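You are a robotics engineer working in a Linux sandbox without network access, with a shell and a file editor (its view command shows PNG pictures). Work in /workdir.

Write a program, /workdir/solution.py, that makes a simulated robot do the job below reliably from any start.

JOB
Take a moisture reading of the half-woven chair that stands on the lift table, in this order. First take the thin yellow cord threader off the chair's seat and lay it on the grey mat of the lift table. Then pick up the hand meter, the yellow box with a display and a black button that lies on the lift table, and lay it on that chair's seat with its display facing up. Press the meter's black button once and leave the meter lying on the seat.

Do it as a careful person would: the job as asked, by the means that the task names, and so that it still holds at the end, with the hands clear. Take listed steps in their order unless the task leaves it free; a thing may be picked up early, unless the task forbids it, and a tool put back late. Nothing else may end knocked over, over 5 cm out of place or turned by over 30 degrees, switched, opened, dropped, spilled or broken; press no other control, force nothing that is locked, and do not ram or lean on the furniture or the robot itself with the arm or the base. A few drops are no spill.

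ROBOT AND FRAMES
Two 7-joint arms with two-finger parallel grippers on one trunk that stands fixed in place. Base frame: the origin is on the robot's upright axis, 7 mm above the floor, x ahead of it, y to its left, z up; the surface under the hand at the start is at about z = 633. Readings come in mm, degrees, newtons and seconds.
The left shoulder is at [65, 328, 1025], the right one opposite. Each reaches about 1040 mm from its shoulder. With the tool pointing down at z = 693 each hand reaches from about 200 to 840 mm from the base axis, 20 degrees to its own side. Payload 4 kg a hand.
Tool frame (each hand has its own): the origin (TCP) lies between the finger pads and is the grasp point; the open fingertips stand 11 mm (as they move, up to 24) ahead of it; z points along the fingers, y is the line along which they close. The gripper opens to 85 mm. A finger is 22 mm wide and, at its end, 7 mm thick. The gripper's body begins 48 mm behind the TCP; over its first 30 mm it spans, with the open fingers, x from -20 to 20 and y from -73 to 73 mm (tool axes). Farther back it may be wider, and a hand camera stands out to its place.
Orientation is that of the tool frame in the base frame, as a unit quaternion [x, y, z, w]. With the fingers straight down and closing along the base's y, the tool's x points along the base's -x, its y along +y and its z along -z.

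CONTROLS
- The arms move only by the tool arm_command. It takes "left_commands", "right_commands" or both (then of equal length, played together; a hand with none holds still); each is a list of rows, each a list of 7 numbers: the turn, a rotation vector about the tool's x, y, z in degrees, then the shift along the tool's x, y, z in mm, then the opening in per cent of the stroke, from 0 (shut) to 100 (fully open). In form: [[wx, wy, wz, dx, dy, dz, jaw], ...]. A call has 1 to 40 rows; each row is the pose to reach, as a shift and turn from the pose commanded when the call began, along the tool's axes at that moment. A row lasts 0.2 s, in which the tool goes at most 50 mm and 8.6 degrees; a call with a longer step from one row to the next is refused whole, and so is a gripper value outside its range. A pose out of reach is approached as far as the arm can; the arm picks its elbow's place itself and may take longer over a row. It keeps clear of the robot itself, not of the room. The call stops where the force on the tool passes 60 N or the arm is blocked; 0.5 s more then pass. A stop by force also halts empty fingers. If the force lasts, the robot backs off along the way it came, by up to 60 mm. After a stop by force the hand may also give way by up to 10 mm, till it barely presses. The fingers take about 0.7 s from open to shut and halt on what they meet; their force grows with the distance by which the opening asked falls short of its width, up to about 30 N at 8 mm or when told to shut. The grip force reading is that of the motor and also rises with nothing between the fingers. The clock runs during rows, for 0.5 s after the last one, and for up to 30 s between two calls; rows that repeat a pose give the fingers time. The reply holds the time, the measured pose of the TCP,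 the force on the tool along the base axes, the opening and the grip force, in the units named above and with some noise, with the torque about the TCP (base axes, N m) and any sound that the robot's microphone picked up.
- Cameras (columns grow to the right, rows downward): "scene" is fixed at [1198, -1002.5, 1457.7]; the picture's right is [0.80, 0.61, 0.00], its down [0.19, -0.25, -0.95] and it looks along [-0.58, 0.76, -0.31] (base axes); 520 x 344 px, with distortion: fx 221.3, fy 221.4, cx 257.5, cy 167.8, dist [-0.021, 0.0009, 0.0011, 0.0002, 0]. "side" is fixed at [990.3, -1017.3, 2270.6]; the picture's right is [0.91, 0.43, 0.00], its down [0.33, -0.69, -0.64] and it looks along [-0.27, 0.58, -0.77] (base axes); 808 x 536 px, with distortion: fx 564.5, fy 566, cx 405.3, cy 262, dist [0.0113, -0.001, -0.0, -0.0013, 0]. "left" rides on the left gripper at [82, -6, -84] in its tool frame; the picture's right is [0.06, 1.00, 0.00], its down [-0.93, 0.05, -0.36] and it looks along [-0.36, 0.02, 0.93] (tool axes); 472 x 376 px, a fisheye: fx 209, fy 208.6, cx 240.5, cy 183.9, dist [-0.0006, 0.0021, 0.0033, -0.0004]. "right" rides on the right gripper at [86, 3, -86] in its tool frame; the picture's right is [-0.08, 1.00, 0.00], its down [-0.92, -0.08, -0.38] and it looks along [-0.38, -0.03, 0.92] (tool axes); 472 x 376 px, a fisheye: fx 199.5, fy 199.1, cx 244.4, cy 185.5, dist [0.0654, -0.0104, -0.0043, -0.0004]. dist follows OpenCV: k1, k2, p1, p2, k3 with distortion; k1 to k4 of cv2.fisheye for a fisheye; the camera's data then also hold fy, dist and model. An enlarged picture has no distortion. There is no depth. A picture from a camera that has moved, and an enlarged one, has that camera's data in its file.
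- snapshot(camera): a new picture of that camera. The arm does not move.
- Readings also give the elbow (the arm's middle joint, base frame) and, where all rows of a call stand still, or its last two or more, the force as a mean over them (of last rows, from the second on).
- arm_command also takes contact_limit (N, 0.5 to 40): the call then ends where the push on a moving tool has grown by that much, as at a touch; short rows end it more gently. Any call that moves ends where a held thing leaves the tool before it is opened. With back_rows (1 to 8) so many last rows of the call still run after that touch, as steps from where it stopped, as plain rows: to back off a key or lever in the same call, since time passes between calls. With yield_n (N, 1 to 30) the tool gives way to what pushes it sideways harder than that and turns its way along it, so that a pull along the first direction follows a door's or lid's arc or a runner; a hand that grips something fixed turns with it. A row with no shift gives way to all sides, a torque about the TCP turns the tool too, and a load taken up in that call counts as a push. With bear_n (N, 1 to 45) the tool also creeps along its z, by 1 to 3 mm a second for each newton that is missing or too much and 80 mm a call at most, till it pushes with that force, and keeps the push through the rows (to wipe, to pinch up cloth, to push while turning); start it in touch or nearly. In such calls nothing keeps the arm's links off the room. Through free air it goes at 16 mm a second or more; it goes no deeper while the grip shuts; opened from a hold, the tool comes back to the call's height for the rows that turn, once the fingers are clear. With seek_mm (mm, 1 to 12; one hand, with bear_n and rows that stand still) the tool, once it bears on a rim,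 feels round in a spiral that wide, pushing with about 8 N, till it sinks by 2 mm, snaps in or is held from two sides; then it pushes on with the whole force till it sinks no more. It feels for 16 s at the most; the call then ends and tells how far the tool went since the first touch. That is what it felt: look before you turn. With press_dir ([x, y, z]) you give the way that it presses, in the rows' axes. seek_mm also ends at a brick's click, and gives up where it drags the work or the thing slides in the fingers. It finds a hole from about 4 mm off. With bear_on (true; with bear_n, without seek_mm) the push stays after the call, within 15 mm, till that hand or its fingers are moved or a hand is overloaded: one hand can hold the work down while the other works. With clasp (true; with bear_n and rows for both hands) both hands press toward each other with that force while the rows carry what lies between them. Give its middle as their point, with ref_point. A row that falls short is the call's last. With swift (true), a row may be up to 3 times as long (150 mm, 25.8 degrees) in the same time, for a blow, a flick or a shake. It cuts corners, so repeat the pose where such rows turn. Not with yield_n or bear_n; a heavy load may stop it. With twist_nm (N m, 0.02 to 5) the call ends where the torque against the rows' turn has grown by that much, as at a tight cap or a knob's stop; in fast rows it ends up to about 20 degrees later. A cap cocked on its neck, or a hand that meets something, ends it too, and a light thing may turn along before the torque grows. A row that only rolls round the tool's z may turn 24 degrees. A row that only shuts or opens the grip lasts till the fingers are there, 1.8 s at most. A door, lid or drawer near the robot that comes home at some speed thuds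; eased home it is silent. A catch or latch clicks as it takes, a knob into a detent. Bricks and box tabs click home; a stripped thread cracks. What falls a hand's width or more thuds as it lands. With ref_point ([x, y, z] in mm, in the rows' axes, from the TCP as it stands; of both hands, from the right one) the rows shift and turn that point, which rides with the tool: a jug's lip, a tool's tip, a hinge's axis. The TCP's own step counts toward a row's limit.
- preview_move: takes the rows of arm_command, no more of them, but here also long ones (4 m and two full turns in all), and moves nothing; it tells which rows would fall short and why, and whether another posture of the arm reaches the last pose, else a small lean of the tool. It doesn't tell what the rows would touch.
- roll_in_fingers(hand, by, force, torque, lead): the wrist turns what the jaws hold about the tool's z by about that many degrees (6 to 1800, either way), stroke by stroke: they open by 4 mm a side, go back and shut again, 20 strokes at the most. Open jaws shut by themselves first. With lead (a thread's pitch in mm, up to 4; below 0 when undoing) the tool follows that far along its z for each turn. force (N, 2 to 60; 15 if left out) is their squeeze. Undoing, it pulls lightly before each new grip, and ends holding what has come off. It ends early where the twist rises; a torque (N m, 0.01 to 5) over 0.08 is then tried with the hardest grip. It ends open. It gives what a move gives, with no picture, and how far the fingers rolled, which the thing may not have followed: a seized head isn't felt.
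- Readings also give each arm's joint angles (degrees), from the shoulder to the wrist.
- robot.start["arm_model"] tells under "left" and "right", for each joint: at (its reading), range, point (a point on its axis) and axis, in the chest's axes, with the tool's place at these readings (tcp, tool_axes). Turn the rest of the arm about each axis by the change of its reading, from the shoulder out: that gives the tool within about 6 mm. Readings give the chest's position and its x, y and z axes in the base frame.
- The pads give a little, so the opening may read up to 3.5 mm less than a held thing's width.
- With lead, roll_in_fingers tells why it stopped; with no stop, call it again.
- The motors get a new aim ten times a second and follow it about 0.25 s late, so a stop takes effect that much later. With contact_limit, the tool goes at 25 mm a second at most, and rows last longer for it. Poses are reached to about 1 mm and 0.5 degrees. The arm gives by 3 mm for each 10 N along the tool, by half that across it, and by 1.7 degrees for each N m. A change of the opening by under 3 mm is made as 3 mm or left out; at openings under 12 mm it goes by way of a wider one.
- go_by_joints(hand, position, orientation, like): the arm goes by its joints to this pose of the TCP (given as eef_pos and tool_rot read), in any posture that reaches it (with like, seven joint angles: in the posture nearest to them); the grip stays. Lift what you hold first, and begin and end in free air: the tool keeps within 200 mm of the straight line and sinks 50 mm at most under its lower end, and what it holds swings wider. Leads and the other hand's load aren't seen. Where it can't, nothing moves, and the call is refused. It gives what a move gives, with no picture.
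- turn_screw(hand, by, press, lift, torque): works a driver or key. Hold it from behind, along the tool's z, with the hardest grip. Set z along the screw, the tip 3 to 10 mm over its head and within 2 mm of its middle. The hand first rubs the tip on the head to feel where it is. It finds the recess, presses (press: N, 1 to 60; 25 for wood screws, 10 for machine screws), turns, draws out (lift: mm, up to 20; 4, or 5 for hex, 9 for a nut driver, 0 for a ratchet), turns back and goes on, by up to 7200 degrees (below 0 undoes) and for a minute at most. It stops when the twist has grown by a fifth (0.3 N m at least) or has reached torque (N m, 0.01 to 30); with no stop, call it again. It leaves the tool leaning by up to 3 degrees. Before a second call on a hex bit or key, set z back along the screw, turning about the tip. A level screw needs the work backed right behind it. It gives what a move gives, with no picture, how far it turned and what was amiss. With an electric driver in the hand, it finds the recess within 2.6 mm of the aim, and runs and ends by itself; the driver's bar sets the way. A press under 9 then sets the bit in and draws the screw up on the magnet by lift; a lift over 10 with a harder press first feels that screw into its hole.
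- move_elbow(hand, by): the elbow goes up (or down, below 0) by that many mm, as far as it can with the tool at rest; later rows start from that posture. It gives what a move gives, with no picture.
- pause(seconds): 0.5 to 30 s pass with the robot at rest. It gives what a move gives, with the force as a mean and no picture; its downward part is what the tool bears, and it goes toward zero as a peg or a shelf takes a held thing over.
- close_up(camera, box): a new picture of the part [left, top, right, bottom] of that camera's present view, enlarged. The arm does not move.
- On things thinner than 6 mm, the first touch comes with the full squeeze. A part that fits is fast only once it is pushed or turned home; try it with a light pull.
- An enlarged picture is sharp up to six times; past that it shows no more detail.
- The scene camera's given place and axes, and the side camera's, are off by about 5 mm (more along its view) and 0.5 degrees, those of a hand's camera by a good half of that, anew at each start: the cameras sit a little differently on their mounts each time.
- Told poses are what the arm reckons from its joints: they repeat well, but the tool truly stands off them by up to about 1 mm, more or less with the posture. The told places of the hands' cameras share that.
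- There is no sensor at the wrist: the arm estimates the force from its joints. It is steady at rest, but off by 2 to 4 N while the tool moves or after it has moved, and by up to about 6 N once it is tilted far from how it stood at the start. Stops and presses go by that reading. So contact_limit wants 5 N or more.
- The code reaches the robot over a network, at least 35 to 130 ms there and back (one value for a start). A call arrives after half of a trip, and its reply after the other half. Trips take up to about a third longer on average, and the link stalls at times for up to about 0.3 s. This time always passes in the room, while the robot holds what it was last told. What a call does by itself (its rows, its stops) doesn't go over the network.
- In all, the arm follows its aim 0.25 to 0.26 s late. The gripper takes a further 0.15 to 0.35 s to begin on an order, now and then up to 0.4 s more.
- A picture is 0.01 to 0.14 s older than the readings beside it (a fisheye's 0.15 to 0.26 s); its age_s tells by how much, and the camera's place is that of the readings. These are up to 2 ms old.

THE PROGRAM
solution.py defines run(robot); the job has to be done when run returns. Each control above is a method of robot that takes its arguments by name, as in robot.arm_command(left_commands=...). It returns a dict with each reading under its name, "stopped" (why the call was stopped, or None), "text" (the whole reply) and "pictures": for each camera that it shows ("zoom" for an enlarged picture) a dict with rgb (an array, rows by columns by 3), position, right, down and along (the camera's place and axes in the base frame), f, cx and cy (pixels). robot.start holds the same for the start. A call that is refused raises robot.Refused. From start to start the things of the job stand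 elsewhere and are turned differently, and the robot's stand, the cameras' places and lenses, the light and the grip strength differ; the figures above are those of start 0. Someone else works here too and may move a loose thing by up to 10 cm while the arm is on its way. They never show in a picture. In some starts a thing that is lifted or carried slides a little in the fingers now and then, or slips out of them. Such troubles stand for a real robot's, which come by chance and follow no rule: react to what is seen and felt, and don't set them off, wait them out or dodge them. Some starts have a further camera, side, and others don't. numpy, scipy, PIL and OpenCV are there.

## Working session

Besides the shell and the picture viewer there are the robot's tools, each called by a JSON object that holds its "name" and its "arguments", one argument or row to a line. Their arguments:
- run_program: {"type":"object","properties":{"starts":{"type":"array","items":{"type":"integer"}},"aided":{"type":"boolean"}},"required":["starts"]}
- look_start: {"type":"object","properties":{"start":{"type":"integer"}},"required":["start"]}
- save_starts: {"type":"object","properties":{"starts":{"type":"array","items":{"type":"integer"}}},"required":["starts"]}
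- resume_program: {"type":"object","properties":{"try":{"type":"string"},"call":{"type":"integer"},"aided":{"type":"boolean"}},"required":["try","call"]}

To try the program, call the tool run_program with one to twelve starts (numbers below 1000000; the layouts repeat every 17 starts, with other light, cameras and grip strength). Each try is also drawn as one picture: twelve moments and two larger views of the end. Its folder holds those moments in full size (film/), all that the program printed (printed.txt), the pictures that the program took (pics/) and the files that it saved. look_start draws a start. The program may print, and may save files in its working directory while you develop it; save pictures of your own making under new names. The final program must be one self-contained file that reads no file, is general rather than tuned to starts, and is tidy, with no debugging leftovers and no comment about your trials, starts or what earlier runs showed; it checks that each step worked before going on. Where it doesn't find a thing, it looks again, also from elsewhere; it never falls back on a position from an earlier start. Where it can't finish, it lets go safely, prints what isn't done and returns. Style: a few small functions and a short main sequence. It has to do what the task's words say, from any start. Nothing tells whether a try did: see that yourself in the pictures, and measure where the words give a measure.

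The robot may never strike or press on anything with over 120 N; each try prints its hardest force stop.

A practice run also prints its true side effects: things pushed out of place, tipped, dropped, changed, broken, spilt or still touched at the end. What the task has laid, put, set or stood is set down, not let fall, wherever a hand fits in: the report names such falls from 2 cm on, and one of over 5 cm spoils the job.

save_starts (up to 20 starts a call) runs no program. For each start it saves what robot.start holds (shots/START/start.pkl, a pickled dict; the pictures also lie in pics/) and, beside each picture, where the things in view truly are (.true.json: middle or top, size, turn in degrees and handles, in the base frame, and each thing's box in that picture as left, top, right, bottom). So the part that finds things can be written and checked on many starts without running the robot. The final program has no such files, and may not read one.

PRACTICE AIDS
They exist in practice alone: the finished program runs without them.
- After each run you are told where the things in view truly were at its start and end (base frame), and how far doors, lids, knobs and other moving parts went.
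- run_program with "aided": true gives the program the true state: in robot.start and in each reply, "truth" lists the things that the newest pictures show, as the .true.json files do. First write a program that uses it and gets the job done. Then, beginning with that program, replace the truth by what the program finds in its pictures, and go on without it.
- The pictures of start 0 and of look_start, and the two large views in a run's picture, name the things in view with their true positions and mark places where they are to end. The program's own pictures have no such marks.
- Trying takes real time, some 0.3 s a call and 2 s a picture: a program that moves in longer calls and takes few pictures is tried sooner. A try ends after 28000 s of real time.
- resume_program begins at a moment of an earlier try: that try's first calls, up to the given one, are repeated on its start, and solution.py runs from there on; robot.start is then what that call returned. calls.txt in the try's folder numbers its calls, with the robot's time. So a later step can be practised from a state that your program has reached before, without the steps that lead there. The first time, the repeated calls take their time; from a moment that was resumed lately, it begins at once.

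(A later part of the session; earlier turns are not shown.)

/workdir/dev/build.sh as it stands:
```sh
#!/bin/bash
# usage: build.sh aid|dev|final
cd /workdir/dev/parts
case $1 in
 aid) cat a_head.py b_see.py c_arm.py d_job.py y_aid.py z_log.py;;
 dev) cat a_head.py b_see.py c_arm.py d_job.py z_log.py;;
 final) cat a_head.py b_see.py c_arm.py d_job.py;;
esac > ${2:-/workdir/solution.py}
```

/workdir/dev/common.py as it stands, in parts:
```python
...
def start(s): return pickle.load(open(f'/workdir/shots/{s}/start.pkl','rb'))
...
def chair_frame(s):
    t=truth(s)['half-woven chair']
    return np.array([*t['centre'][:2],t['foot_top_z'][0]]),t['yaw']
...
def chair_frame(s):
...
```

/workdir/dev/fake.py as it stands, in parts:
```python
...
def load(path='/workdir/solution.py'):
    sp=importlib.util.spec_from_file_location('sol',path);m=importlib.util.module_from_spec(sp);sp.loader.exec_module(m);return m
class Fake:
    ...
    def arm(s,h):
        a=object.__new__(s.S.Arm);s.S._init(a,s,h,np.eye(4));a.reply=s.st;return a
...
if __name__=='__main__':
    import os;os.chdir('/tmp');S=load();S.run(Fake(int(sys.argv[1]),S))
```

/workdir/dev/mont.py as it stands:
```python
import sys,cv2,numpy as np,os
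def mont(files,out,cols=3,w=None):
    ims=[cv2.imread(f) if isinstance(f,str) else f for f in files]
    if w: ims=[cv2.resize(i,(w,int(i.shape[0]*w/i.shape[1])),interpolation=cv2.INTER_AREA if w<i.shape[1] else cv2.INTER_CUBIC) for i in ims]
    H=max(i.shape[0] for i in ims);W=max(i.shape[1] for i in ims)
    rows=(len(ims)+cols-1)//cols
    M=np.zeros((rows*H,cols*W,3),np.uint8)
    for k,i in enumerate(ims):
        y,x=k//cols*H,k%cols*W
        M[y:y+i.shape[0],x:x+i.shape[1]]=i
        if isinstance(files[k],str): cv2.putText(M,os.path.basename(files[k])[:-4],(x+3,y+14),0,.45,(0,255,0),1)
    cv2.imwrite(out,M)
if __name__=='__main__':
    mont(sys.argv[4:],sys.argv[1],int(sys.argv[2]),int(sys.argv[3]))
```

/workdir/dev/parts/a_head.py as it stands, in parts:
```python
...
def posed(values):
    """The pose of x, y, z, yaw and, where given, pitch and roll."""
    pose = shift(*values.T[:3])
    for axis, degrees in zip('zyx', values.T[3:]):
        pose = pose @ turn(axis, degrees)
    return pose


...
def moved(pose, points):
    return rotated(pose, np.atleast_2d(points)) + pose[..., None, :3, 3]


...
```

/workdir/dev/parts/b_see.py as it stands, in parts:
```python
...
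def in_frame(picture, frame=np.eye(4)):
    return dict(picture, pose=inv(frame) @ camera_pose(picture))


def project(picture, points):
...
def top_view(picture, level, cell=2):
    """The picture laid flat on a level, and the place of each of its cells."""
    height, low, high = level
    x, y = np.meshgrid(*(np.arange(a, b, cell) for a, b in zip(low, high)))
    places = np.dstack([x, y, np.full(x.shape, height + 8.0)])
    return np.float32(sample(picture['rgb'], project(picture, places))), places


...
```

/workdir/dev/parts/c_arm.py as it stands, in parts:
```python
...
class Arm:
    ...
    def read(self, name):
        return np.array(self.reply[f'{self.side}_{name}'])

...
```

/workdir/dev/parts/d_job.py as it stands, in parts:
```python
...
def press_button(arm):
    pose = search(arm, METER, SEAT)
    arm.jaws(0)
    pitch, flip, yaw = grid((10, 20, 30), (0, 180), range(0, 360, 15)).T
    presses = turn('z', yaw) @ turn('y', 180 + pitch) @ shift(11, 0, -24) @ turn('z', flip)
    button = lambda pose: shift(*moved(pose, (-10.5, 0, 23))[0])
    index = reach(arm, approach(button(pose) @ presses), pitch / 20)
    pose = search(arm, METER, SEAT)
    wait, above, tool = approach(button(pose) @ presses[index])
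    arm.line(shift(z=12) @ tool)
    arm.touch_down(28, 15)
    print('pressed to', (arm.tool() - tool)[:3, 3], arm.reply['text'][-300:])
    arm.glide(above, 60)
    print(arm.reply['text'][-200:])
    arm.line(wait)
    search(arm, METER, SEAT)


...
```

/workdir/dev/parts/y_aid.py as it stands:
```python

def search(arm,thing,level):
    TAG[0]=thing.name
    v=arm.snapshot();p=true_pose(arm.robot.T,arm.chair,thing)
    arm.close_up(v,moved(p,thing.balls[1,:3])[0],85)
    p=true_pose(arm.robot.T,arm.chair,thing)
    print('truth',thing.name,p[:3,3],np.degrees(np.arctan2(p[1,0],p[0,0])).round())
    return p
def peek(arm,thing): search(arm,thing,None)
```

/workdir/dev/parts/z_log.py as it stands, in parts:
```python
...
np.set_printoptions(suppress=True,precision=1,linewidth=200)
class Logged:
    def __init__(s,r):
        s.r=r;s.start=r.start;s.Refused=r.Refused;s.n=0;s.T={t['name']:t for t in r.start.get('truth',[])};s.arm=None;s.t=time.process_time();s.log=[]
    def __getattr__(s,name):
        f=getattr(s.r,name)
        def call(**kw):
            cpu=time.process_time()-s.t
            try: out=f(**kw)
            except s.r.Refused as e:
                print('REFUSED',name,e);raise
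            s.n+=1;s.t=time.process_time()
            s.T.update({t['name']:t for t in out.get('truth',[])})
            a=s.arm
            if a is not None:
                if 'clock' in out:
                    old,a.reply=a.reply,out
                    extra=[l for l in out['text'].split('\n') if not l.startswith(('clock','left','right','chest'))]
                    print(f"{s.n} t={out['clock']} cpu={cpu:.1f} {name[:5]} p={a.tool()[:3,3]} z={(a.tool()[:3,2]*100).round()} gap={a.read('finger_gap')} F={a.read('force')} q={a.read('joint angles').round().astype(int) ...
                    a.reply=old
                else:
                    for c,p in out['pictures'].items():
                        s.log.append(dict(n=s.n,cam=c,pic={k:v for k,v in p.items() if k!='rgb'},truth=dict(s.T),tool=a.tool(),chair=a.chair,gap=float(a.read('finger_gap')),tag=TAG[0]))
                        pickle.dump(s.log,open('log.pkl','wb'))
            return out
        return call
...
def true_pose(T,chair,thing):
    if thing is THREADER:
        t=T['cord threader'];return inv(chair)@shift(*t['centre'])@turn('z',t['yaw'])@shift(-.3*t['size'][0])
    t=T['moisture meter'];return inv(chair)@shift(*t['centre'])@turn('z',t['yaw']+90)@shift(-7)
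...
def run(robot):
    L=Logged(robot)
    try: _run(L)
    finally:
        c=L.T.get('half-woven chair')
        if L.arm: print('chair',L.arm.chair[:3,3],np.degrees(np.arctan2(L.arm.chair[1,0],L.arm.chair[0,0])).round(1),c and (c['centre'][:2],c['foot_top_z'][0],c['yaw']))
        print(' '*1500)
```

View /workdir/runs/007_start0/film.png

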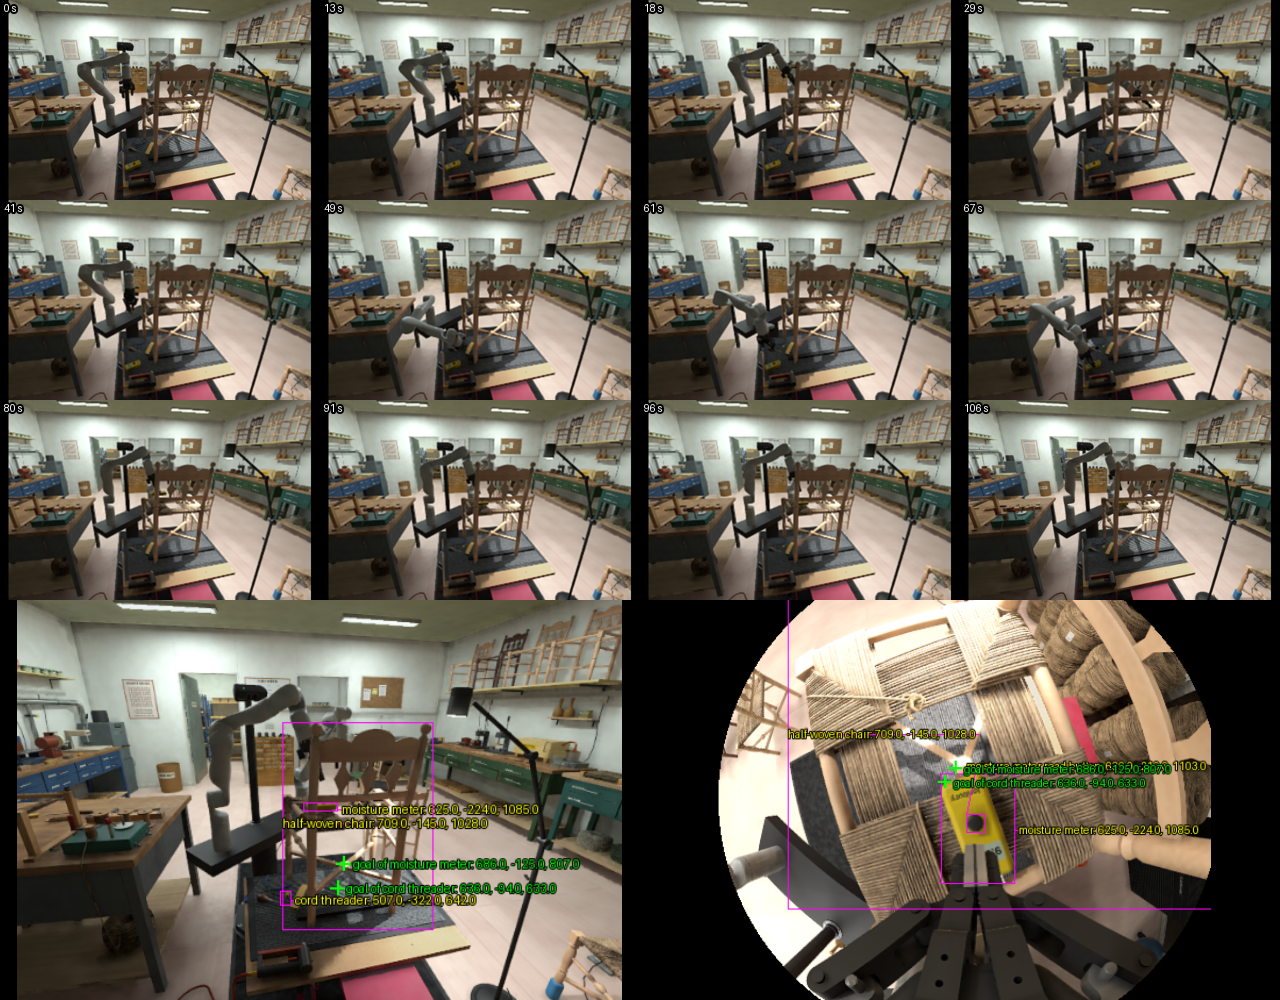

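```bash
cd /workdir/runs/007_start0/pics; python3 /workdir/dev/mont.py /workdir/tmp/m.png 5 300 006_zoom.png 013_zoom.png 021_zoom.png 030_zoom.png 037_zoom.png 047_zoom.png 052_zoom.png 059_zoom.png 068_zoom.png 074_zoom.png 084_zoom.png 091_zoom.png 098_zoom.png 012_right.png 046_right.png; grep -n "right joints\|heard" ../printed.txt | head
```

```text
66:77 t=102.6 cpu=0.0 arm_c p=[ 96.5 -11.  495. ] z=[-33.  10. -94.] gap=0.0 F=[-3.8 -0.1  1.6] q=[151 -42  99  64  44  84  -1]  heard: click | stopped in row 16 (right hand): the force on the tool changed by as much as was asked; the commanded pose now lies on the row's line, as far along as the tool got
70:heard: click
74:right joints allow a turn about the tool's z of: [200.0, -180.0]
```

View /workdir/tmp/m.png

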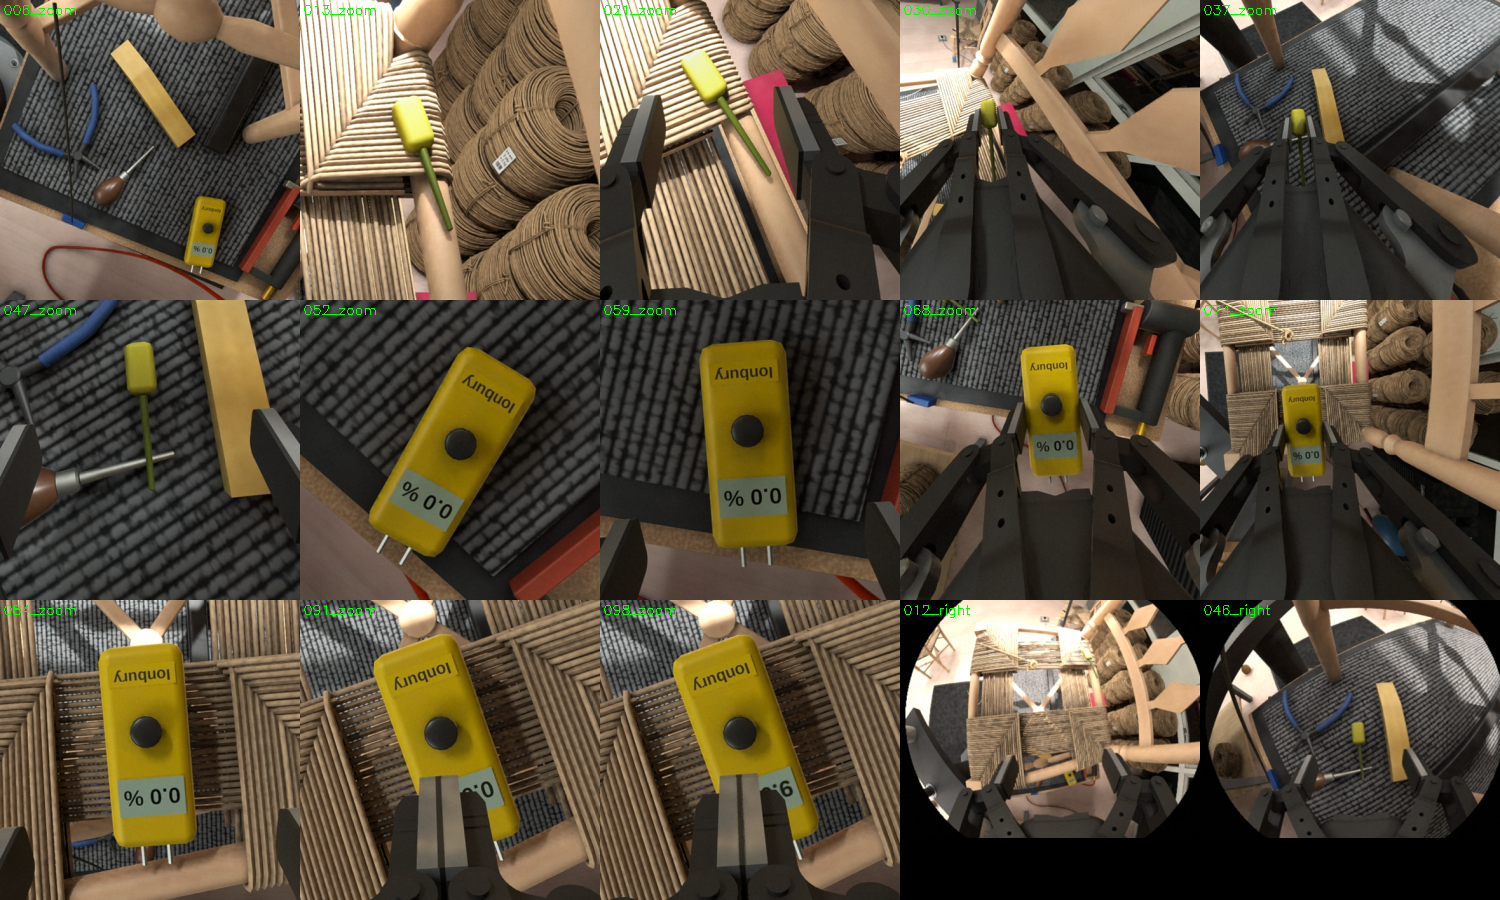

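```bash
cd /workdir/dev; python3 - <<'E'
p='parts/z_log.py';s=open(p).read()
s=s.replace("class Logged:","""_print=print
def print(*a):
    with open('log.txt','a') as f: _print(*a,file=f)
    if ECHO[0] or (a and str(a[0]).startswith('Not done')): _print(*a)
ECHO=[False]
class Logged:""",1).replace("        print(' '*1500)\n","")
open(p,'w').write(s)
p='fake.py';s=open(p).read()
s=s.replace("S=load();S.run","S=load();S.ECHO[0]=True;S.run")
open(p,'w').write(s)
p='parts/d_job.py';s=open(p).read()
s=s.replace(", arm.reply['text'][-300:])",")").replace("    print(arm.reply['text'][-200:])\n","")
open(p,'w').write(s)
E
./build.sh aid
```

```text
(no output)
```

{"name": "run_program", "arguments": {
  "starts": [1,2,3,4,5,6,7,14],
  "aided": true
}}

```text
start 1: the program ran to its end; ended at 108 s after 81 calls; force stops 0; side effects: none; picture: runs/008_start1/film.png
truly, at the start (base frame, mm): cord threader middle [846.0, -342.0, 1092.0], turned -128.0 degrees; lift table mat top [650.0, -231.0, 644.0], turned -142.0 degrees; moisture meter middle [514.0, -594.0, 657.0], turned 103.0 degrees; half-woven chair middle [715.0, -293.0, 1039.0], turned -139.0 degrees; moisture meter read button middle [530.0, -591.0, 675.0], slid to -0.0 (shut 0.0, open 4.0); dark tie cord middle [398.0, -435.0, 798.0]
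truly, at the end (base frame, mm): cord threader middle [501.0, -462.0, 652.0], turned -45.0 degrees; lift table mat top [650.0, -231.0, 644.0], turned -142.0 degrees; moisture meter middle [617.0, -362.0, 1096.0], turned 131.0 degrees; half-woven chair middle [715.0, -293.0, 1039.0], turned -139.0 degrees; moisture meter read button middle [630.0, -351.0, 1114.0], slid to -0.0 (shut 0.0, open 4.0)
truly, parts that move: moisture meter read button slides from 0 (shut) to 4 (open) mm: -0 at the start, -0 to 3.1 on the way, -0 at the end; blue pliers handle turns from 0 (shut) to 110 (open) degrees: 62 at the start, 62 to 62 on the way, 62 at the end; air stapler trigger slides from 0 (shut) to 6 (open) mm: -0 at the start, -0 to -0 on the way, -0 at the end; lift table platform slides from -200 (shut) to 120 (open) mm: -0 at the start, -0 to -0 on the way, -0 at the end; lift table outer arms turns from -30 (shut) to 25 (open) degrees: -0 at the start, -0 to -0 on the way, -0 at the end; lift table pump pedal turns from 0 (shut) to 30 (open) degrees: -0 at the start, -0 to -0 on the way, -0 at the end

start 2: the program ran to its end; ended at 107 s after 81 calls; force stops 0; side effects: none; picture: runs/008_start2/film.png
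truly, at the start (base frame, mm): cord threader middle [821.0, -317.0, 1080.0], turned -122.0 degrees; lift table mat top [616.0, -224.0, 632.0], turned -136.0 degrees; moisture meter middle [536.0, -589.0, 645.0], turned 36.0 degrees; half-woven chair middle [686.0, -279.0, 1027.0], turned -134.0 degrees; moisture meter read button middle [546.0, -602.0, 663.0], slid to -0.0 (shut 0.0, open 4.0); dark tie cord middle [384.0, -450.0, 786.0]
truly, at the end (base frame, mm): cord threader middle [486.0, -480.0, 641.0], turned -74.0 degrees; lift table mat top [616.0, -224.0, 632.0], turned -136.0 degrees; moisture meter middle [606.0, -345.0, 1084.0], turned -44.0 degrees; half-woven chair middle [686.0, -279.0, 1027.0], turned -134.0 degrees; moisture meter read button middle [595.0, -357.0, 1102.0], slid to -0.0 (shut 0.0, open 4.0)
truly, parts that move: moisture meter read button slides from 0 (shut) to 4 (open) mm: -0 at the start, -0 to 3.2 on the way, -0 at the end; blue pliers handle turns from 0 (shut) to 110 (open) degrees: 62 at the start, 62 to 62 on the way, 62 at the end; air stapler trigger slides from 0 (shut) to 6 (open) mm: -0 at the start, -0 to -0 on the way, -0 at the end; lift table platform slides from -200 (shut) to 120 (open) mm: -0 at the start, -0 to -0 on the way, -0 at the end; lift table outer arms turns from -30 (shut) to 25 (open) degrees: -0 at the start, -0 to -0 on the way, -0 at the end; lift table inner arms turns from -60 (shut) to 50 (open) degrees: -0 at the start, -0 to -0 on the way, -0 at the end

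start 3: the program ran to its end; ended at 116 s after 81 calls; force stops 0; side effects: none; picture: runs/008_start3/film.png
truly, at the start (base frame, mm): cord threader middle [879.0, 434.0, 1097.0], turned -161.0 degrees; lift table mat top [778.0, 635.0, 649.0], turned -175.0 degrees; moisture meter middle [452.0, 398.0, 662.0], turned 10.0 degrees; half-woven chair middle [797.0, 548.0, 1044.0], turned -173.0 degrees; moisture meter read button middle [455.0, 381.0, 680.0], slid to -0.0 (shut 0.0, open 4.0); dark tie cord middle [455.0, 605.0, 803.0]
truly, at the end (base frame, mm): cord threader middle [525.0, 542.0, 657.0], turned -110.0 degrees; lift table mat top [778.0, 635.0, 649.0], turned -175.0 degrees; moisture meter middle [689.0, 543.0, 1101.0], turned 97.0 degrees; half-woven chair middle [797.0, 548.0, 1044.0], turned -173.0 degrees; moisture meter read button middle [706.0, 545.0, 1119.0], slid to -0.0 (shut 0.0, open 4.0)
truly, parts that move: moisture meter read button slides from 0 (shut) to 4 (open) mm: -0 at the start, -0 to 0.5 on the way, -0 at the end; blue pliers handle turns from 0 (shut) to 110 (open) degrees: 62 at the start, 62 to 62 on the way, 62 at the end; air stapler trigger slides from 0 (shut) to 6 (open) mm: -0 at the start, -0 to -0 on the way, -0 at the end; lift table platform slides from -200 (shut) to 120 (open) mm: -0 at the start, -0 to -0 on the way, -0 at the end; lift table outer arms turns from -30 (shut) to 25 (open) degrees: -0 at the start, -0 to -0 on the way, -0 at the end; lift table inner arms turns from -60 (shut) to 50 (open) degrees: -0 at the start, -0 to -0 on the way, -0 at the end; lift table pump pedal turns from 0 (shut) to 30 (open) degrees: -0 at the start, -0 to -0 on the way, -0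 at the end

start 4: the program crashed; ended at 67 s after 51 calls; force stops 0; side effects: meter is still touched; meter was dragged, not carried; picture: runs/008_start4/film.png
truly, at the start (base frame, mm): cord threader middle [828.0, -177.0, 1092.0], turned -122.0 degrees; lift table mat top [622.0, -88.0, 644.0], turned -135.0 degrees; moisture meter middle [551.0, -455.0, 657.0], turned -133.0 degrees; half-woven chair middle [693.0, -142.0, 1039.0], turned -133.0 degrees; moisture meter read button middle [539.0, -443.0, 675.0], slid to -0.0 (shut 0.0, open 4.0); dark tie cord middle [393.0, -317.0, 798.0]
truly, at the end (base frame, mm): cord threader middle [483.0, -309.0, 652.0], turned -59.0 degrees; lift table mat top [622.0, -88.0, 644.0], turned -135.0 degrees; moisture meter middle [627.0, -433.0, 657.0], turned -131.0 degrees; half-woven chair middle [693.0, -142.0, 1039.0], turned -133.0 degrees; moisture meter read button middle [615.0, -422.0, 675.0], slid to -0.0 (shut 0.0, open 4.0); awl middle [451.0, -366.0, 657.0], turned 19.0 degrees; air stapler trigger middle [707.0, -527.0, 654.0], slid to -0.0 (shut 0.0, open 6.0); air stapler middle [674.0, -553.0, 656.0], turned -136.0 degrees; packing wedge middle [530.0, -255.0, 653.0], turned 110.0 degrees; pliers middle [408.0, -280.0, 650.0], turned -113.0 degrees; dark tie cord middle [393.0, -317.0, 798.0]; blue pliers handle middle [339.0, -277.0, 650.0], turned to 62.0 degrees (shut 0.0, open 110.0); lift table platform middle [725.0, -185.0, 617.0], slid to -0.0 (shut -200.0, open 120.0); black strap end middle [232.0, -241.0, 536.0]; lift table outer arms middle [738.0, -207.0, 370.0], turned to -0.0 degrees (shut -30.0, open 25.0)
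truly, parts that move: moisture meter read button slides from 0 (shut) to 4 (open) mm: -0 at the start, -0 to -0 on the way, -0 at the end; blue pliers handle turns from 0 (shut) to 110 (open) degrees: 62 at the start, 62 to 62 on the way, 62 at the end; lift table platform slides from -200 (shut) to 120 (open) mm: -0 at the start, -0 to -0 on the way, -0 at the end; air stapler trigger slides from 0 (shut) to 6 (open) mm: -0 at the start, -0 to -0 on the way, -0 at the end; lift table outer arms turns from -30 (shut) to 25 (open) degrees: -0 at the start, -0 to -0 on the way, -0 at the end; lift table inner arms turns from -60 (shut) to 50 (open) degrees: -0 at the start, -0 to -0 on the way, -0 at the end
Traceback (most recent call last):
  File "solution.py", line 627, in run
    try: _run(L)
         ~~~~^^^
  File "solution.py", line 570, in run
    move_meter(arm)
    ~~~~~~~~~~^^^^^
  File "solution.py", line 544, in move_meter
    index = pick(arm, METER, TABLE, grips, costs, False)
  File "solution.py", line 489, in pick
    arm.line(tool, 25, contact_limit=8)
    ~~~~~~~~^^^^^^^^^^^^^^^^^^^^^^^^^^^
  File "solution.py", line 297, in line
    raise Trouble(self.reply['stopped'] or 'the hand fell short of its goal')
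<run_path>.Trouble: stopped in row 5 (right hand): the force on the tool changed by as much as was asked; the commanded pose now lies on the row's line, as far along as the tool got

start 5: the program ran to its end; ended at 105 s after 81 calls; force stops 0; side effects: none; picture: runs/008_start5/film.png
truly, at the start (base frame, mm): cord threader middle [823.0, -321.0, 1082.0], turned -128.0 degrees; lift table mat top [628.0, -211.0, 634.0], turned -141.0 degrees; moisture meter middle [482.0, -603.0, 647.0], turned 22.0 degrees; half-woven chair middle [693.0, -273.0, 1029.0], turned -139.0 degrees; moisture meter read button middle [489.0, -618.0, 665.0], slid to -0.0 (shut 0.0, open 4.0); dark tie cord middle [377.0, -416.0, 788.0]
truly, at the end (base frame, mm): cord threader middle [467.0, -417.0, 646.0], turned -65.0 degrees; lift table mat top [628.0, -211.0, 634.0], turned -141.0 degrees; moisture meter middle [612.0, -329.0, 1086.0], turned -49.0 degrees; half-woven chair middle [693.0, -273.0, 1029.0], turned -139.0 degrees; moisture meter read button middle [600.0, -340.0, 1104.0], slid to -0.0 (shut 0.0, open 4.0)
truly, parts that move: moisture meter read button slides from 0 (shut) to 4 (open) mm: -0 at the start, -0 to 4 on the way, -0 at the end; blue pliers handle turns from 0 (shut) to 110 (open) degrees: 62 at the start, 62 to 62 on the way, 62 at the end; lift table platform slides from -200 (shut) to 120 (open) mm: -0 at the start, -0 to -0 on the way, -0 at the end; air stapler trigger slides from 0 (shut) to 6 (open) mm: -0 at the start, -0 to -0 on the way, -0 at the end; lift table outer arms turns from -30 (shut) to 25 (open) degrees: -0 at the start, -0 to -0 on the way, -0 at the end; lift table release valve turns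 from 0 (shut) to 90 (open) degrees: 0 at the start, 0 to 0 on the way, 0 at the end; lift table pump pedal turns from 0 (shut) to 30 (open) degrees: -0 at the start, -0 to -0 on the way, -0 at the end

start 6: the program ran to its end; ended at 106 s after 81 calls; force stops 0; side effects: none; picture: runs/008_start6/film.png
truly, at the start (base frame, mm): cord threader middle [802.0, -305.0, 1084.0], turned -127.0 degrees; lift table mat top [605.0, -196.0, 635.0], turned -141.0 degrees; moisture meter middle [445.0, -546.0, 648.0], turned 125.0 degrees; half-woven chair middle [670.0, -257.0, 1031.0], turned -138.0 degrees; moisture meter read button middle [459.0, -537.0, 667.0], slid to -0.0 (shut 0.0, open 4.0); dark tie cord middle [356.0, -403.0, 790.0]
truly, at the end (base frame, mm): cord threader middle [437.0, -420.0, 646.0], turned -83.0 degrees; lift table mat top [605.0, -196.0, 635.0], turned -141.0 degrees; moisture meter middle [576.0, -326.0, 1087.0], turned 132.0 degrees; half-woven chair middle [670.0, -257.0, 1031.0], turned -138.0 degrees; moisture meter read button middle [589.0, -314.0, 1106.0], slid to -0.0 (shut 0.0, open 4.0)
truly, parts that move: moisture meter read button slides from 0 (shut) to 4 (open) mm: -0 at the start, -0 to 4 on the way, -0 at the end; blue pliers handle turns from 0 (shut) to 110 (open) degrees: 62 at the start, 62 to 62 on the way, 62 at the end; air stapler trigger slides from 0 (shut) to 6 (open) mm: -0 at the start, -0 to -0 on the way, -0 at the end; lift table platform slides from -200 (shut) to 120 (open) mm: -0 at the start, -0 to -0 on the way, -0 at the end; lift table outer arms turns from -30 (shut) to 25 (open) degrees: -0 at the start, -0 to -0 on the way, -0 at the end; lift table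 inner arms turns from -60 (shut) to 50 (open) degrees: -0 at the start, -0 to -0 on the way, -0 at the end; lift table pump pedal turns from 0 (shut) to 30 (open) degrees: -0 at the start, -0 to -0 on the way, -0 at the end

start 7: the program crashed; ended at 73 s after 56 calls; force stops 0; side effects: meter was dragged, not carried; picture: runs/008_start7/film.png
truly, at the start (base frame, mm): cord threader middle [775.0, -288.0, 1080.0], turned -125.0 degrees; lift table mat top [575.0, -185.0, 632.0], turned -139.0 degrees; moisture meter middle [460.0, -559.0, 645.0], turned 52.0 degrees; half-woven chair middle [642.0, -244.0, 1027.0], turned -137.0 degrees; moisture meter read button middle [474.0, -569.0, 663.0], slid to -0.0 (shut 0.0, open 4.0); dark tie cord middle [332.0, -399.0, 786.0]
truly, at the end (base frame, mm): cord threader middle [429.0, -400.0, 639.0], turned -61.0 degrees; lift table mat top [575.0, -185.0, 632.0], turned -139.0 degrees; moisture meter middle [535.0, -504.0, 645.0], turned 50.0 degrees; half-woven chair middle [642.0, -244.0, 1027.0], turned -137.0 degrees; moisture meter read button middle [548.0, -515.0, 663.0], slid to -0.0 (shut 0.0, open 4.0); awl middle [386.0, -451.0, 645.0], turned 15.0 degrees; air stapler middle [596.0, -653.0, 644.0], turned -139.0 degrees; air stapler trigger middle [630.0, -629.0, 642.0], slid to -0.0 (shut 0.0, open 6.0); dark tie cord middle [332.0, -399.0, 786.0]; packing wedge middle [472.0, -346.0, 641.0], turned 106.0 degrees; pliers middle [348.0, -363.0, 638.0], turned -117.0 degrees; blue pliers handle middle [280.0, -355.0, 638.0], turned to 62.0 degrees (shut 0.0, open 110.0); lift table platform middle [671.0, -289.0, 605.0], slid to -0.0 (shut -200.0, open 120.0)
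truly, parts that move: moisture meter read button slides from 0 (shut) to 4 (open) mm: -0 at the start, -0 to -0 on the way, -0 at the end; blue pliers handle turns from 0 (shut) to 110 (open) degrees: 62 at the start, 62 to 62 on the way, 62 at the end; air stapler trigger slides from 0 (shut) to 6 (open) mm: -0 at the start, -0 to -0 on the way, -0 at the end; lift table platform slides from -200 (shut) to 120 (open) mm: -0 at the start, -0 to -0 on the way, -0 at the end; lift table outer arms turns from -30 (shut) to 25 (open) degrees: -0 at the start, -0 to -0 on the way, -0 at the end; lift table inner arms turns from -60 (shut) to 50 (open) degrees: -0 at the start, -0 to -0 on the way, -0 at the end; lift table pump pedal turns from 0 (shut) to 30 (open) degrees: -0 at the start, -0 to -0 on the way, -0 at the end
Traceback (most recent call last):
  File "solution.py", line 627, in run
    try: _run(L)
         ~~~~^^^
  File "solution.py", line 570, in run
    move_meter(arm)
    ~~~~~~~~~~^^^^^
  File "solution.py", line 544, in move_meter
    index = pick(arm, METER, TABLE, grips, costs, False)
  File "solution.py", line 497, in pick
    raise Trouble(f'the {thing.name} is not in the fingers')
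<run_path>.Trouble: the meter is not in the fingers

start 14: the program crashed; ended at 41 s after 27 calls; force stops 0; side effects: threader is still touched; picture: runs/008_start14/film.png
truly, at the start (base frame, mm): cord threader middle [903.0, 301.0, 1097.0], turned -167.0 degrees; lift table mat top [822.0, 510.0, 648.0], turned 179.0 degrees; moisture meter middle [502.0, 300.0, 661.0], turned 149.0 degrees; half-woven chair middle [833.0, 422.0, 1043.0], turned -178.0 degrees; moisture meter read button middle [510.0, 315.0, 679.0], slid to -0.0 (shut 0.0, open 4.0); dark tie cord middle [498.0, 513.0, 802.0]
truly, at the end (base frame, mm): cord threader middle [698.0, 648.0, 1276.0], turned 176.0 degrees; lift table mat top [822.0, 510.0, 648.0], turned 179.0 degrees; moisture meter middle [502.0, 300.0, 661.0], turned 149.0 degrees; half-woven chair middle [833.0, 422.0, 1043.0], turned -178.0 degrees; moisture meter read button middle [510.0, 315.0, 679.0], slid to -0.0 (shut 0.0, open 4.0)
truly, parts that move: moisture meter read button slides from 0 (shut) to 4 (open) mm: -0 at the start, -0 to -0 on the way, -0 at the end
Traceback (most recent call last):
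  File "solution.py", line 627, in run
    try: _run(L)
         ~~~~^^^
  File "solution.py", line 569, in run
    move_threader(arm, mat_room)
    ~~~~~~~~~~~~~^^^^^^^^^^^^^^^
  File "solution.py", line 530, in move_threader
    i = best[lay(arm, THREADER, places[best] @ grip, costs[best])]
             ~~~^^^^^^^^^^^^^^^^^^^^^^^^^^^^^^^^^^^^^^^^^^^^^^^^^
  File "solution.py", line 503, in lay
    index = reach(arm, stations, costs)
  File "solution.py", line 416, in reach
    arm.swing(posture)
    ~~~~~~~~~^^^^^^^^^
  File "solution.py", line 307, in swing
    self.reply = self.robot.go_by_joints(
                 ~~~~~~~~~~~~~~~~~~~~~~~^
  File "solution.py", line 597, in call
    try: out=f(**kw)
             ~^^^^^^
Refused: it found no way there; nothing moved
```

```bash
cd /workdir/runs; f(){ cut -c1-150 | sed 's/q=\[[^]]*\]//;s/cpu=[0-9.]* //'; }; echo S4; tail -16 008_start4/log.txt | f; echo S7; tail -14 008_start7/log.txt | f; echo S14; tail -7 008_start14/log.txt | cut -c1-170; for s in 1 2 3 5 6; do echo S$s; grep -B2 -A1 "pressed to" 008_start$s/log.txt | f; done; grep -h "^chair\|^spot\|^grip" 008_start*/log.txt
```

```text
S4
35 t=51.5 arm_c p=[270.  -29.3  98.4] z=[-22. -61. -76.] gap=38.7 F=[-2.   0.7 -0.8]   
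36 t=53.1 arm_c p=[270.  -29.1  98.5] z=[-22. -61. -76.] gap=84.9 F=[-1.5  0.4 -0.8]   
spot [255.0, -70.0] 80 15 20 55
truth cord threader [256.4 -70.3  13.5] 74.0
39 t=55.2 go_by p=[303.4  37.  123. ] z=[-22. -46. -86.] gap=84.9 F=[-0.4  1.3 -0.9]  0.0 
40 t=56.3 go_by p=[342.5  98.8 156.8] z=[-19. -30. -94.] gap=84.9 F=[ 0.   2.  -0.5]  0.0 
41 t=57.6 go_by p=[387.1 152.9 201.5] z=[-13. -12. -98.] gap=84.9 F=[-2.   1.6 -0.4]  0.0 
truth meter [326.7 100.8  18.5] 90.0
44 t=58.9 arm_c p=[387.  152.8 201.4] z=[-13. -12. -98.] gap=76.8 F=[-2.   1.7 -0.5]   
45 t=60.8 go_by p=[365.2 147.5 175. ] z=[-10. -20. -97.] gap=76.8 F=[-1.5 -0.4  0. ]  1.0 
46 t=62.2 go_by p=[345.8 138.1 147. ] z=[ -6. -27. -96.] gap=76.8 F=[-1.9  0.5  0.2]  1.0 
47 t=63.7 go_by p=[326.8 124.1 118.6] z=[ -0. -34. -94.] gap=76.8 F=[-1.1  0.  -0.4]  1.0 
truth meter [326.7 100.8  18.5] 90.0
50 t=65.2 arm_c p=[326.6 106.7  59.1] z=[ -1. -35. -94.] gap=76.8 F=[-0.7  0.7  1.3]   
51 t=66.9 arm_c p=[326.  107.4  47.7] z=[ -1. -34. -94.] gap=76.8 F=[-0.4 -0.4  0.7]   stopped in row 5 (right 
chair [ 692.3 -141.3  638.5] -132.5 ([693.0, -142.0], 644.0, -133.0)
S7
41 t=58.1 go_by p=[386.  152.4 200.8] z=[-14. -13. -98.] gap=85.2 F=[ 0.6 -0.7 -0.2]  2.0 
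truth meter [351.9 108.6  19.6] -82.0
44 t=60.5 arm_c p=[386.2 152.6 201. ] z=[-14. -13. -98.] gap=77.2 F=[-0.8 -1.7  0.3]   
45 t=62.4 go_by p=[373.4 142.7 173.6] z=[ -9. -15. -99.] gap=77.2 F=[ 0.9 -1.2 -0.2]  0.0 
46 t=63.8 go_by p=[361.7 132.  146.9] z=[ -3. -17. -99.] gap=77.2 F=[ 1.4 -0.7  0. ]  1.0 
47 t=65.2 go_by p=[350.4 120.1 121.6] z=[  2. -17. -98.] gap=77.2 F=[ 0.4 -1.3 -1.1]  2.0 
truth meter [351.9 108.6  19.6] -82.0
50 t=66.8 arm_c p=[351.2 111.6  58.5] z=[  2. -17. -98.] gap=77.2 F=[ 2.3 -0.8 -0.9]   
51 t=68.5 arm_c p=[351.9 111.9  37.3] z=[  2. -17. -98.] gap=77.2 F=[ 1.2  0.8 -1.4]   
52 t=70.3 arm_c p=[351.6 112.3  37.3] z=[  2. -17. -98.] gap=0.0 F=[ 0.3 -0.8  1.2]   
53 t=71.5 arm_c p=[351.2 111.3  59.9] z=[  3. -17. -99.] gap=0.0 F=[ 0.2 -1.5 -0.8]   
54 t=72.9 arm_c p=[350.6 120.7 121.3] z=[  2. -17. -99.] gap=0.0 F=[-0.7 -0.5 -1.3]   
truth meter [260.  121.   19.6] -84.0
chair [ 643.6 -241.   625.4] -136.1 ([642.0, -244.0], 632.0, -137.0)
S14
22 t=35.0 cpu=0.0 arm_c p=[-75.7 109.1 494.3] z=[-76.  43. -48.] gap=22.9 F=[-1.7  2.7 -0.7] q=[148 -59 113  48  29  38   9]  
23 t=36.2 cpu=0.0 arm_c p=[-37.7  89.3 532.1] z=[-76.  43. -49.] gap=22.9 F=[-2.2  4.3 -1.6] q=[142 -54 110  53  27  40   7]  
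truth cord threader [-56.9  99.9 511.7] -10.0
grip 0.0 50.0 -30.0 19.0
26 t=40.9 cpu=1.2 go_by p=[ 127.6 -209.6  651.4] z=[-92. -35. -19.] gap=22.9 F=[-0.3  6.3  0.5] q=[137 -14 164  92  37  -5  31] 2.0 
REFUSED go_by_joints it found no way there; nothing moved
chair [837.5 424.  638.3] -178.2 ([833.0, 422.0], 648.0, -178.0)
S1
76 t=101.7 arm_c p=[ 97.8 -13.3 512.5] z=[-33.   9. -94.] gap=0.0 F=[ 0.5 -0.6  3.1]   
77 t=105.3 arm_c p=[ 97.4 -13.5 497. ] z=[-34.  10. -94.] gap=0.0 F=[-0.9 -1.9  6.4]   heard: click | stopped i
pressed to [-0.5 -1.3 -3.6]
78 t=106.5 arm_c p=[ 98.3 -11.6 521.1] z=[-33.   8. -94.] gap=0.0 F=[0.2 1.  1.8]   
S2
76 t=100.0 arm_c p=[118.6 -10.4 514.5] z=[-33.   9. -94.] gap=0.0 F=[1.8 2.2 0.4]   
77 t=103.8 arm_c p=[118.5 -10.9 498.6] z=[-33.  10. -94.] gap=0.0 F=[0.6 1.5 3.9]   heard: click | stopped in r
pressed to [-0.2 -0.2 -3.9]
78 t=105.0 arm_c p=[118.7 -10.2 522.7] z=[-33.   8. -94.] gap=0.0 F=[0.3 3.4 0.6]   
S3
76 t=109.5 arm_c p=[ 97.  -11.  521.2] z=[-50.   0. -87.] gap=0.0 F=[0.3 0.5 2.5]   
77 t=113.5 arm_c p=[ 98.5 -11.4 508.3] z=[-51.   0. -86.] gap=0.0 F=[0.7 1.5 6.7]   heard: click | stopped in r
pressed to [ 1.3 -0.5 -0.8]
78 t=114.7 arm_c p=[ 96.1 -10.1 527.4] z=[-49.   0. -87.] gap=0.0 F=[0.2 1.6 0.7]   
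S5
76 t=98.0 arm_c p=[115.1 -11.1 523.7] z=[-34.  -0. -94.] gap=0.0 F=[ 0.6 -0.2  1.6]   
77 t=101.7 arm_c p=[115.  -10.7 508.1] z=[-34.   0. -94.] gap=0.0 F=[0.  1.  3.6]   heard: click | stopped in r
pressed to [-0.1  0.4 -4.3]
78 t=103.0 arm_c p=[115.2 -12.  533.3] z=[-34.  -0. -94.] gap=0.0 F=[ 0.7 -0.3  0.2]   
S6
76 t=99.2 arm_c p=[ 98.1 -11.6 516.9] z=[-33.  -9. -94.] gap=0.0 F=[0.  0.  0.3]   
77 t=102.8 arm_c p=[ 97.9 -11.5 502.2] z=[-33.  -9. -94.] gap=0.0 F=[ 0.  -0.2  2.7]   heard: click | stopped i
pressed to [ 0.7  0.3 -3.6]
78 t=104.0 arm_c p=[ 96.6 -11.3 527.2] z=[-33.  -9. -94.] gap=0.0 F=[0.4 0.7 0.6]   
grip 0.0 30.0 -30.0 19.0
spot [275.0, -45.0] 90 16 27 46
grip 20.0 0.0
chair [ 714.2 -293.8  644.7] -139.1 ([715.0, -293.0], 644.0, -139.0)
grip 0.0 50.0 -30.0 19.0
chair [837.5 424.  638.3] -178.2 ([833.0, 422.0], 648.0, -178.0)
grip 0.0 40.0 -30.0 19.0
spot [265.0, -35.0] 50 16 26 45
grip 20.0 180.0
chair [ 685.3 -277.9  630.8] -133.6 ([686.0, -279.0], 632.0, -134.0)
grip 0.0 50.0 -30.0 19.0
spot [260.0, -60.0] 70 14 25 55
grip 30.0 0.0
chair [802.7 545.6 641.2] -173.2 ([797.0, 548.0], 649.0, -173.0)
grip 0.0 40.0 -30.0 19.0
spot [255.0, -70.0] 80 15 20 55
chair [ 692.3 -141.3  638.5] -132.5 ([693.0, -142.0], 644.0, -133.0)
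grip 0.0 30.0 -30.0 19.0
spot [260.0, -70.0] 80 15 25 36
grip 10.0 180.0
chair [ 694.8 -271.1  622.9] -138.5 ([693.0, -273.0], 634.0, -139.0)
grip 0.0 40.0 -30.0 19.0
spot [265.0, -60.0] 60 17 30 36
grip 10.0 0.0
chair [ 669.9 -254.8  630.5] -137.7 ([670.0, -257.0], 635.0, -138.0)
grip 0.0 30.0 -30.0 19.0
spot [255.0, -65.0] 80 15 20 42
chair [ 643.6 -241.   625.4] -136.1 ([642.0, -244.0], 632.0, -137.0)
```

```bash
cd /workdir/dev; cat > data.py <<'E'
import pickle,glob,os,re,numpy as np,cv2,common as cm,fake
def runs(pat='*'):
    return [d for d in sorted(glob.glob(f'/workdir/runs/{pat}')) if os.path.exists(d+'/log.pkl') and int(os.path.basename(d)[:3])>=7]
def entries(d,S):
    s=int(re.search(r'start(\d+)',d).group(1));o,yaw=cm.chair_frame(s)
    L=pickle.load(open(d+'/log.pkl','rb'))
    files=[f for f in sorted(glob.glob(d+'/pics/*.png')) if not os.path.basename(f).startswith('000')]
    c=L[0]['truth'].get('half-woven chair')
    o[2]=o[2] if c is None else c['foot_top_z'][0]
    ch=S.posed(np.r_[o,yaw]) if c else L[-1]['chair']
    for e,f in zip(L,files):
        assert e['cam'] in f
        e['pic']=S.in_frame(dict(e['pic'],rgb=cv2.imread(f)[...,::-1].copy()),ch);e['file']=f;e['s']=s
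        e['tool']=np.linalg.inv(ch)@e['chair']@e['tool'];e['ch']=ch
    return L
E
cat > t4.py <<'E'
from data import *
S=fake.load();ims=[]
for d in runs():
    L=entries(d,S);p=L[1]['pic']
    rgb,pl=S.top_view(p,(-4,(120,-250),(420,150)),1)
    im=np.uint8(np.clip(rgb*1.3,0,255))[::-1,:,::-1].copy()
    cv2.rectangle(im,(0,150-28),(385-120,150+228),(0,255,0),1);cv2.putText(im,str(L[0]['s']),(5,15),0,.5,(0,255,0),1)
    ims.append(im)
e=entries('/workdir/runs/008_start3',S)[-1];ims.append(cv2.resize(e['pic']['rgb'][...,::-1],(300,400)))
cv2.imwrite('/workdir/tmp/m.png',np.vstack([np.hstack(ims[:5]),np.hstack(ims[5:10])]))
E
python3 t4.py
```

```text
(no output)
```

View /workdir/tmp/m.png

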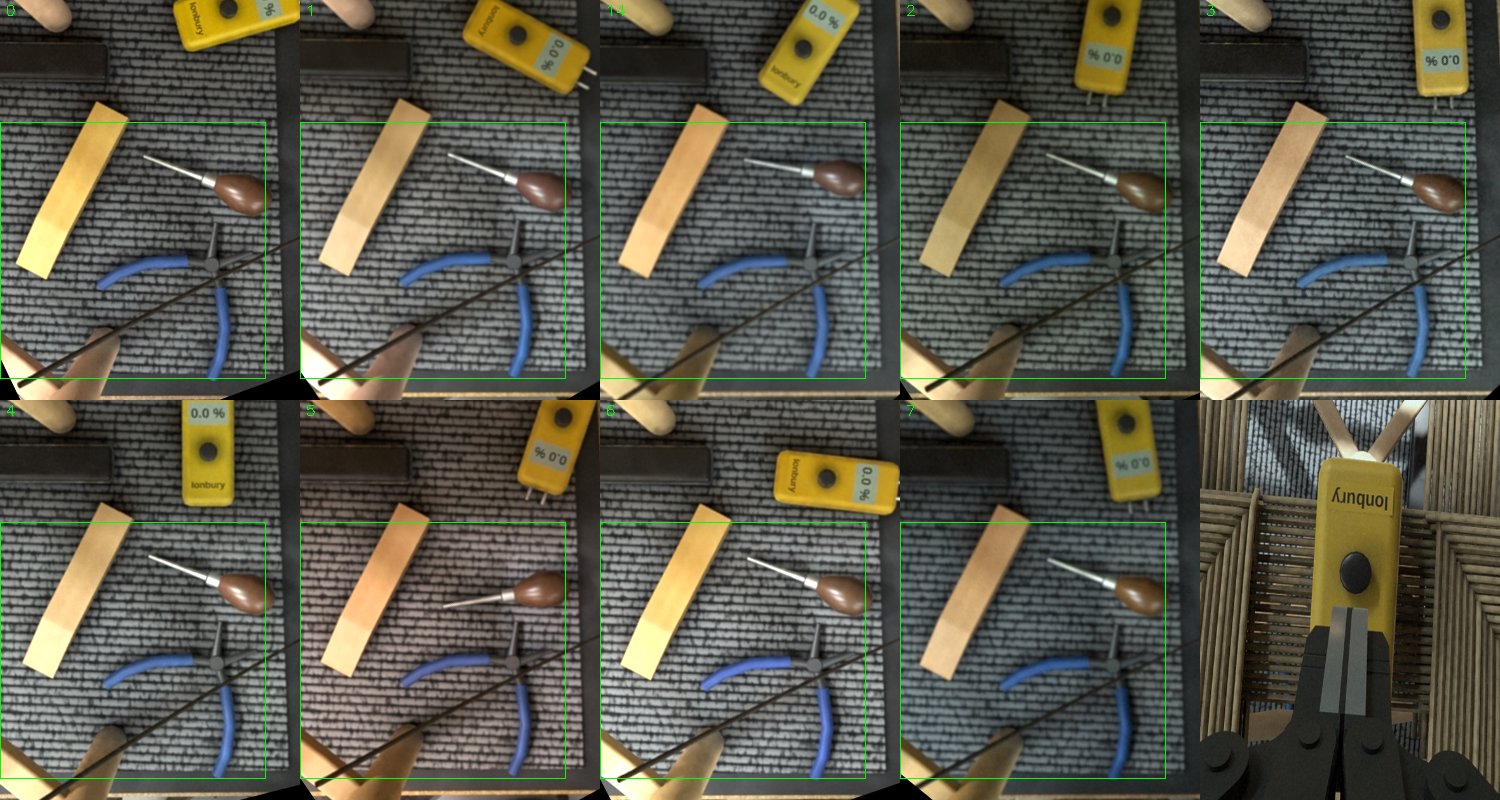

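```bash
cd /workdir/dev; cat > t5.py <<'E'
from data import *
S=fake.load();rows=[[],[],[]]
for d in runs():
    L=entries(d,S)
    for r,k in zip(rows,(4,6,12)):
        if k>=len(L): r.append(np.zeros((170,170,3),'uint8'));continue
        e=L[k];p=e['pic'];T=S.true_pose(e['truth'],e['ch'],S.THREADER)
        c=S.project(p,S.moved(T,(28,0,0))[0]);R=60*p['f']/np.linalg.norm(p['pose'][:3,3]-T[:3,3])
        im=cv2.getRectSubPix(p['rgb'],(int(2*R),int(2*R)),tuple(map(float,c)))
        im=cv2.resize(im,(170,170),interpolation=cv2.INTER_AREA)[...,::-1].copy();cv2.putText(im,str(e['s']),(3,12),0,.4,(0,255,0),1);r.append(im)
cv2.imwrite('/workdir/tmp/m.png',np.vstack([np.hstack(r) for r in rows]))
E
python3 t5.py
```

```text
(no output)
```

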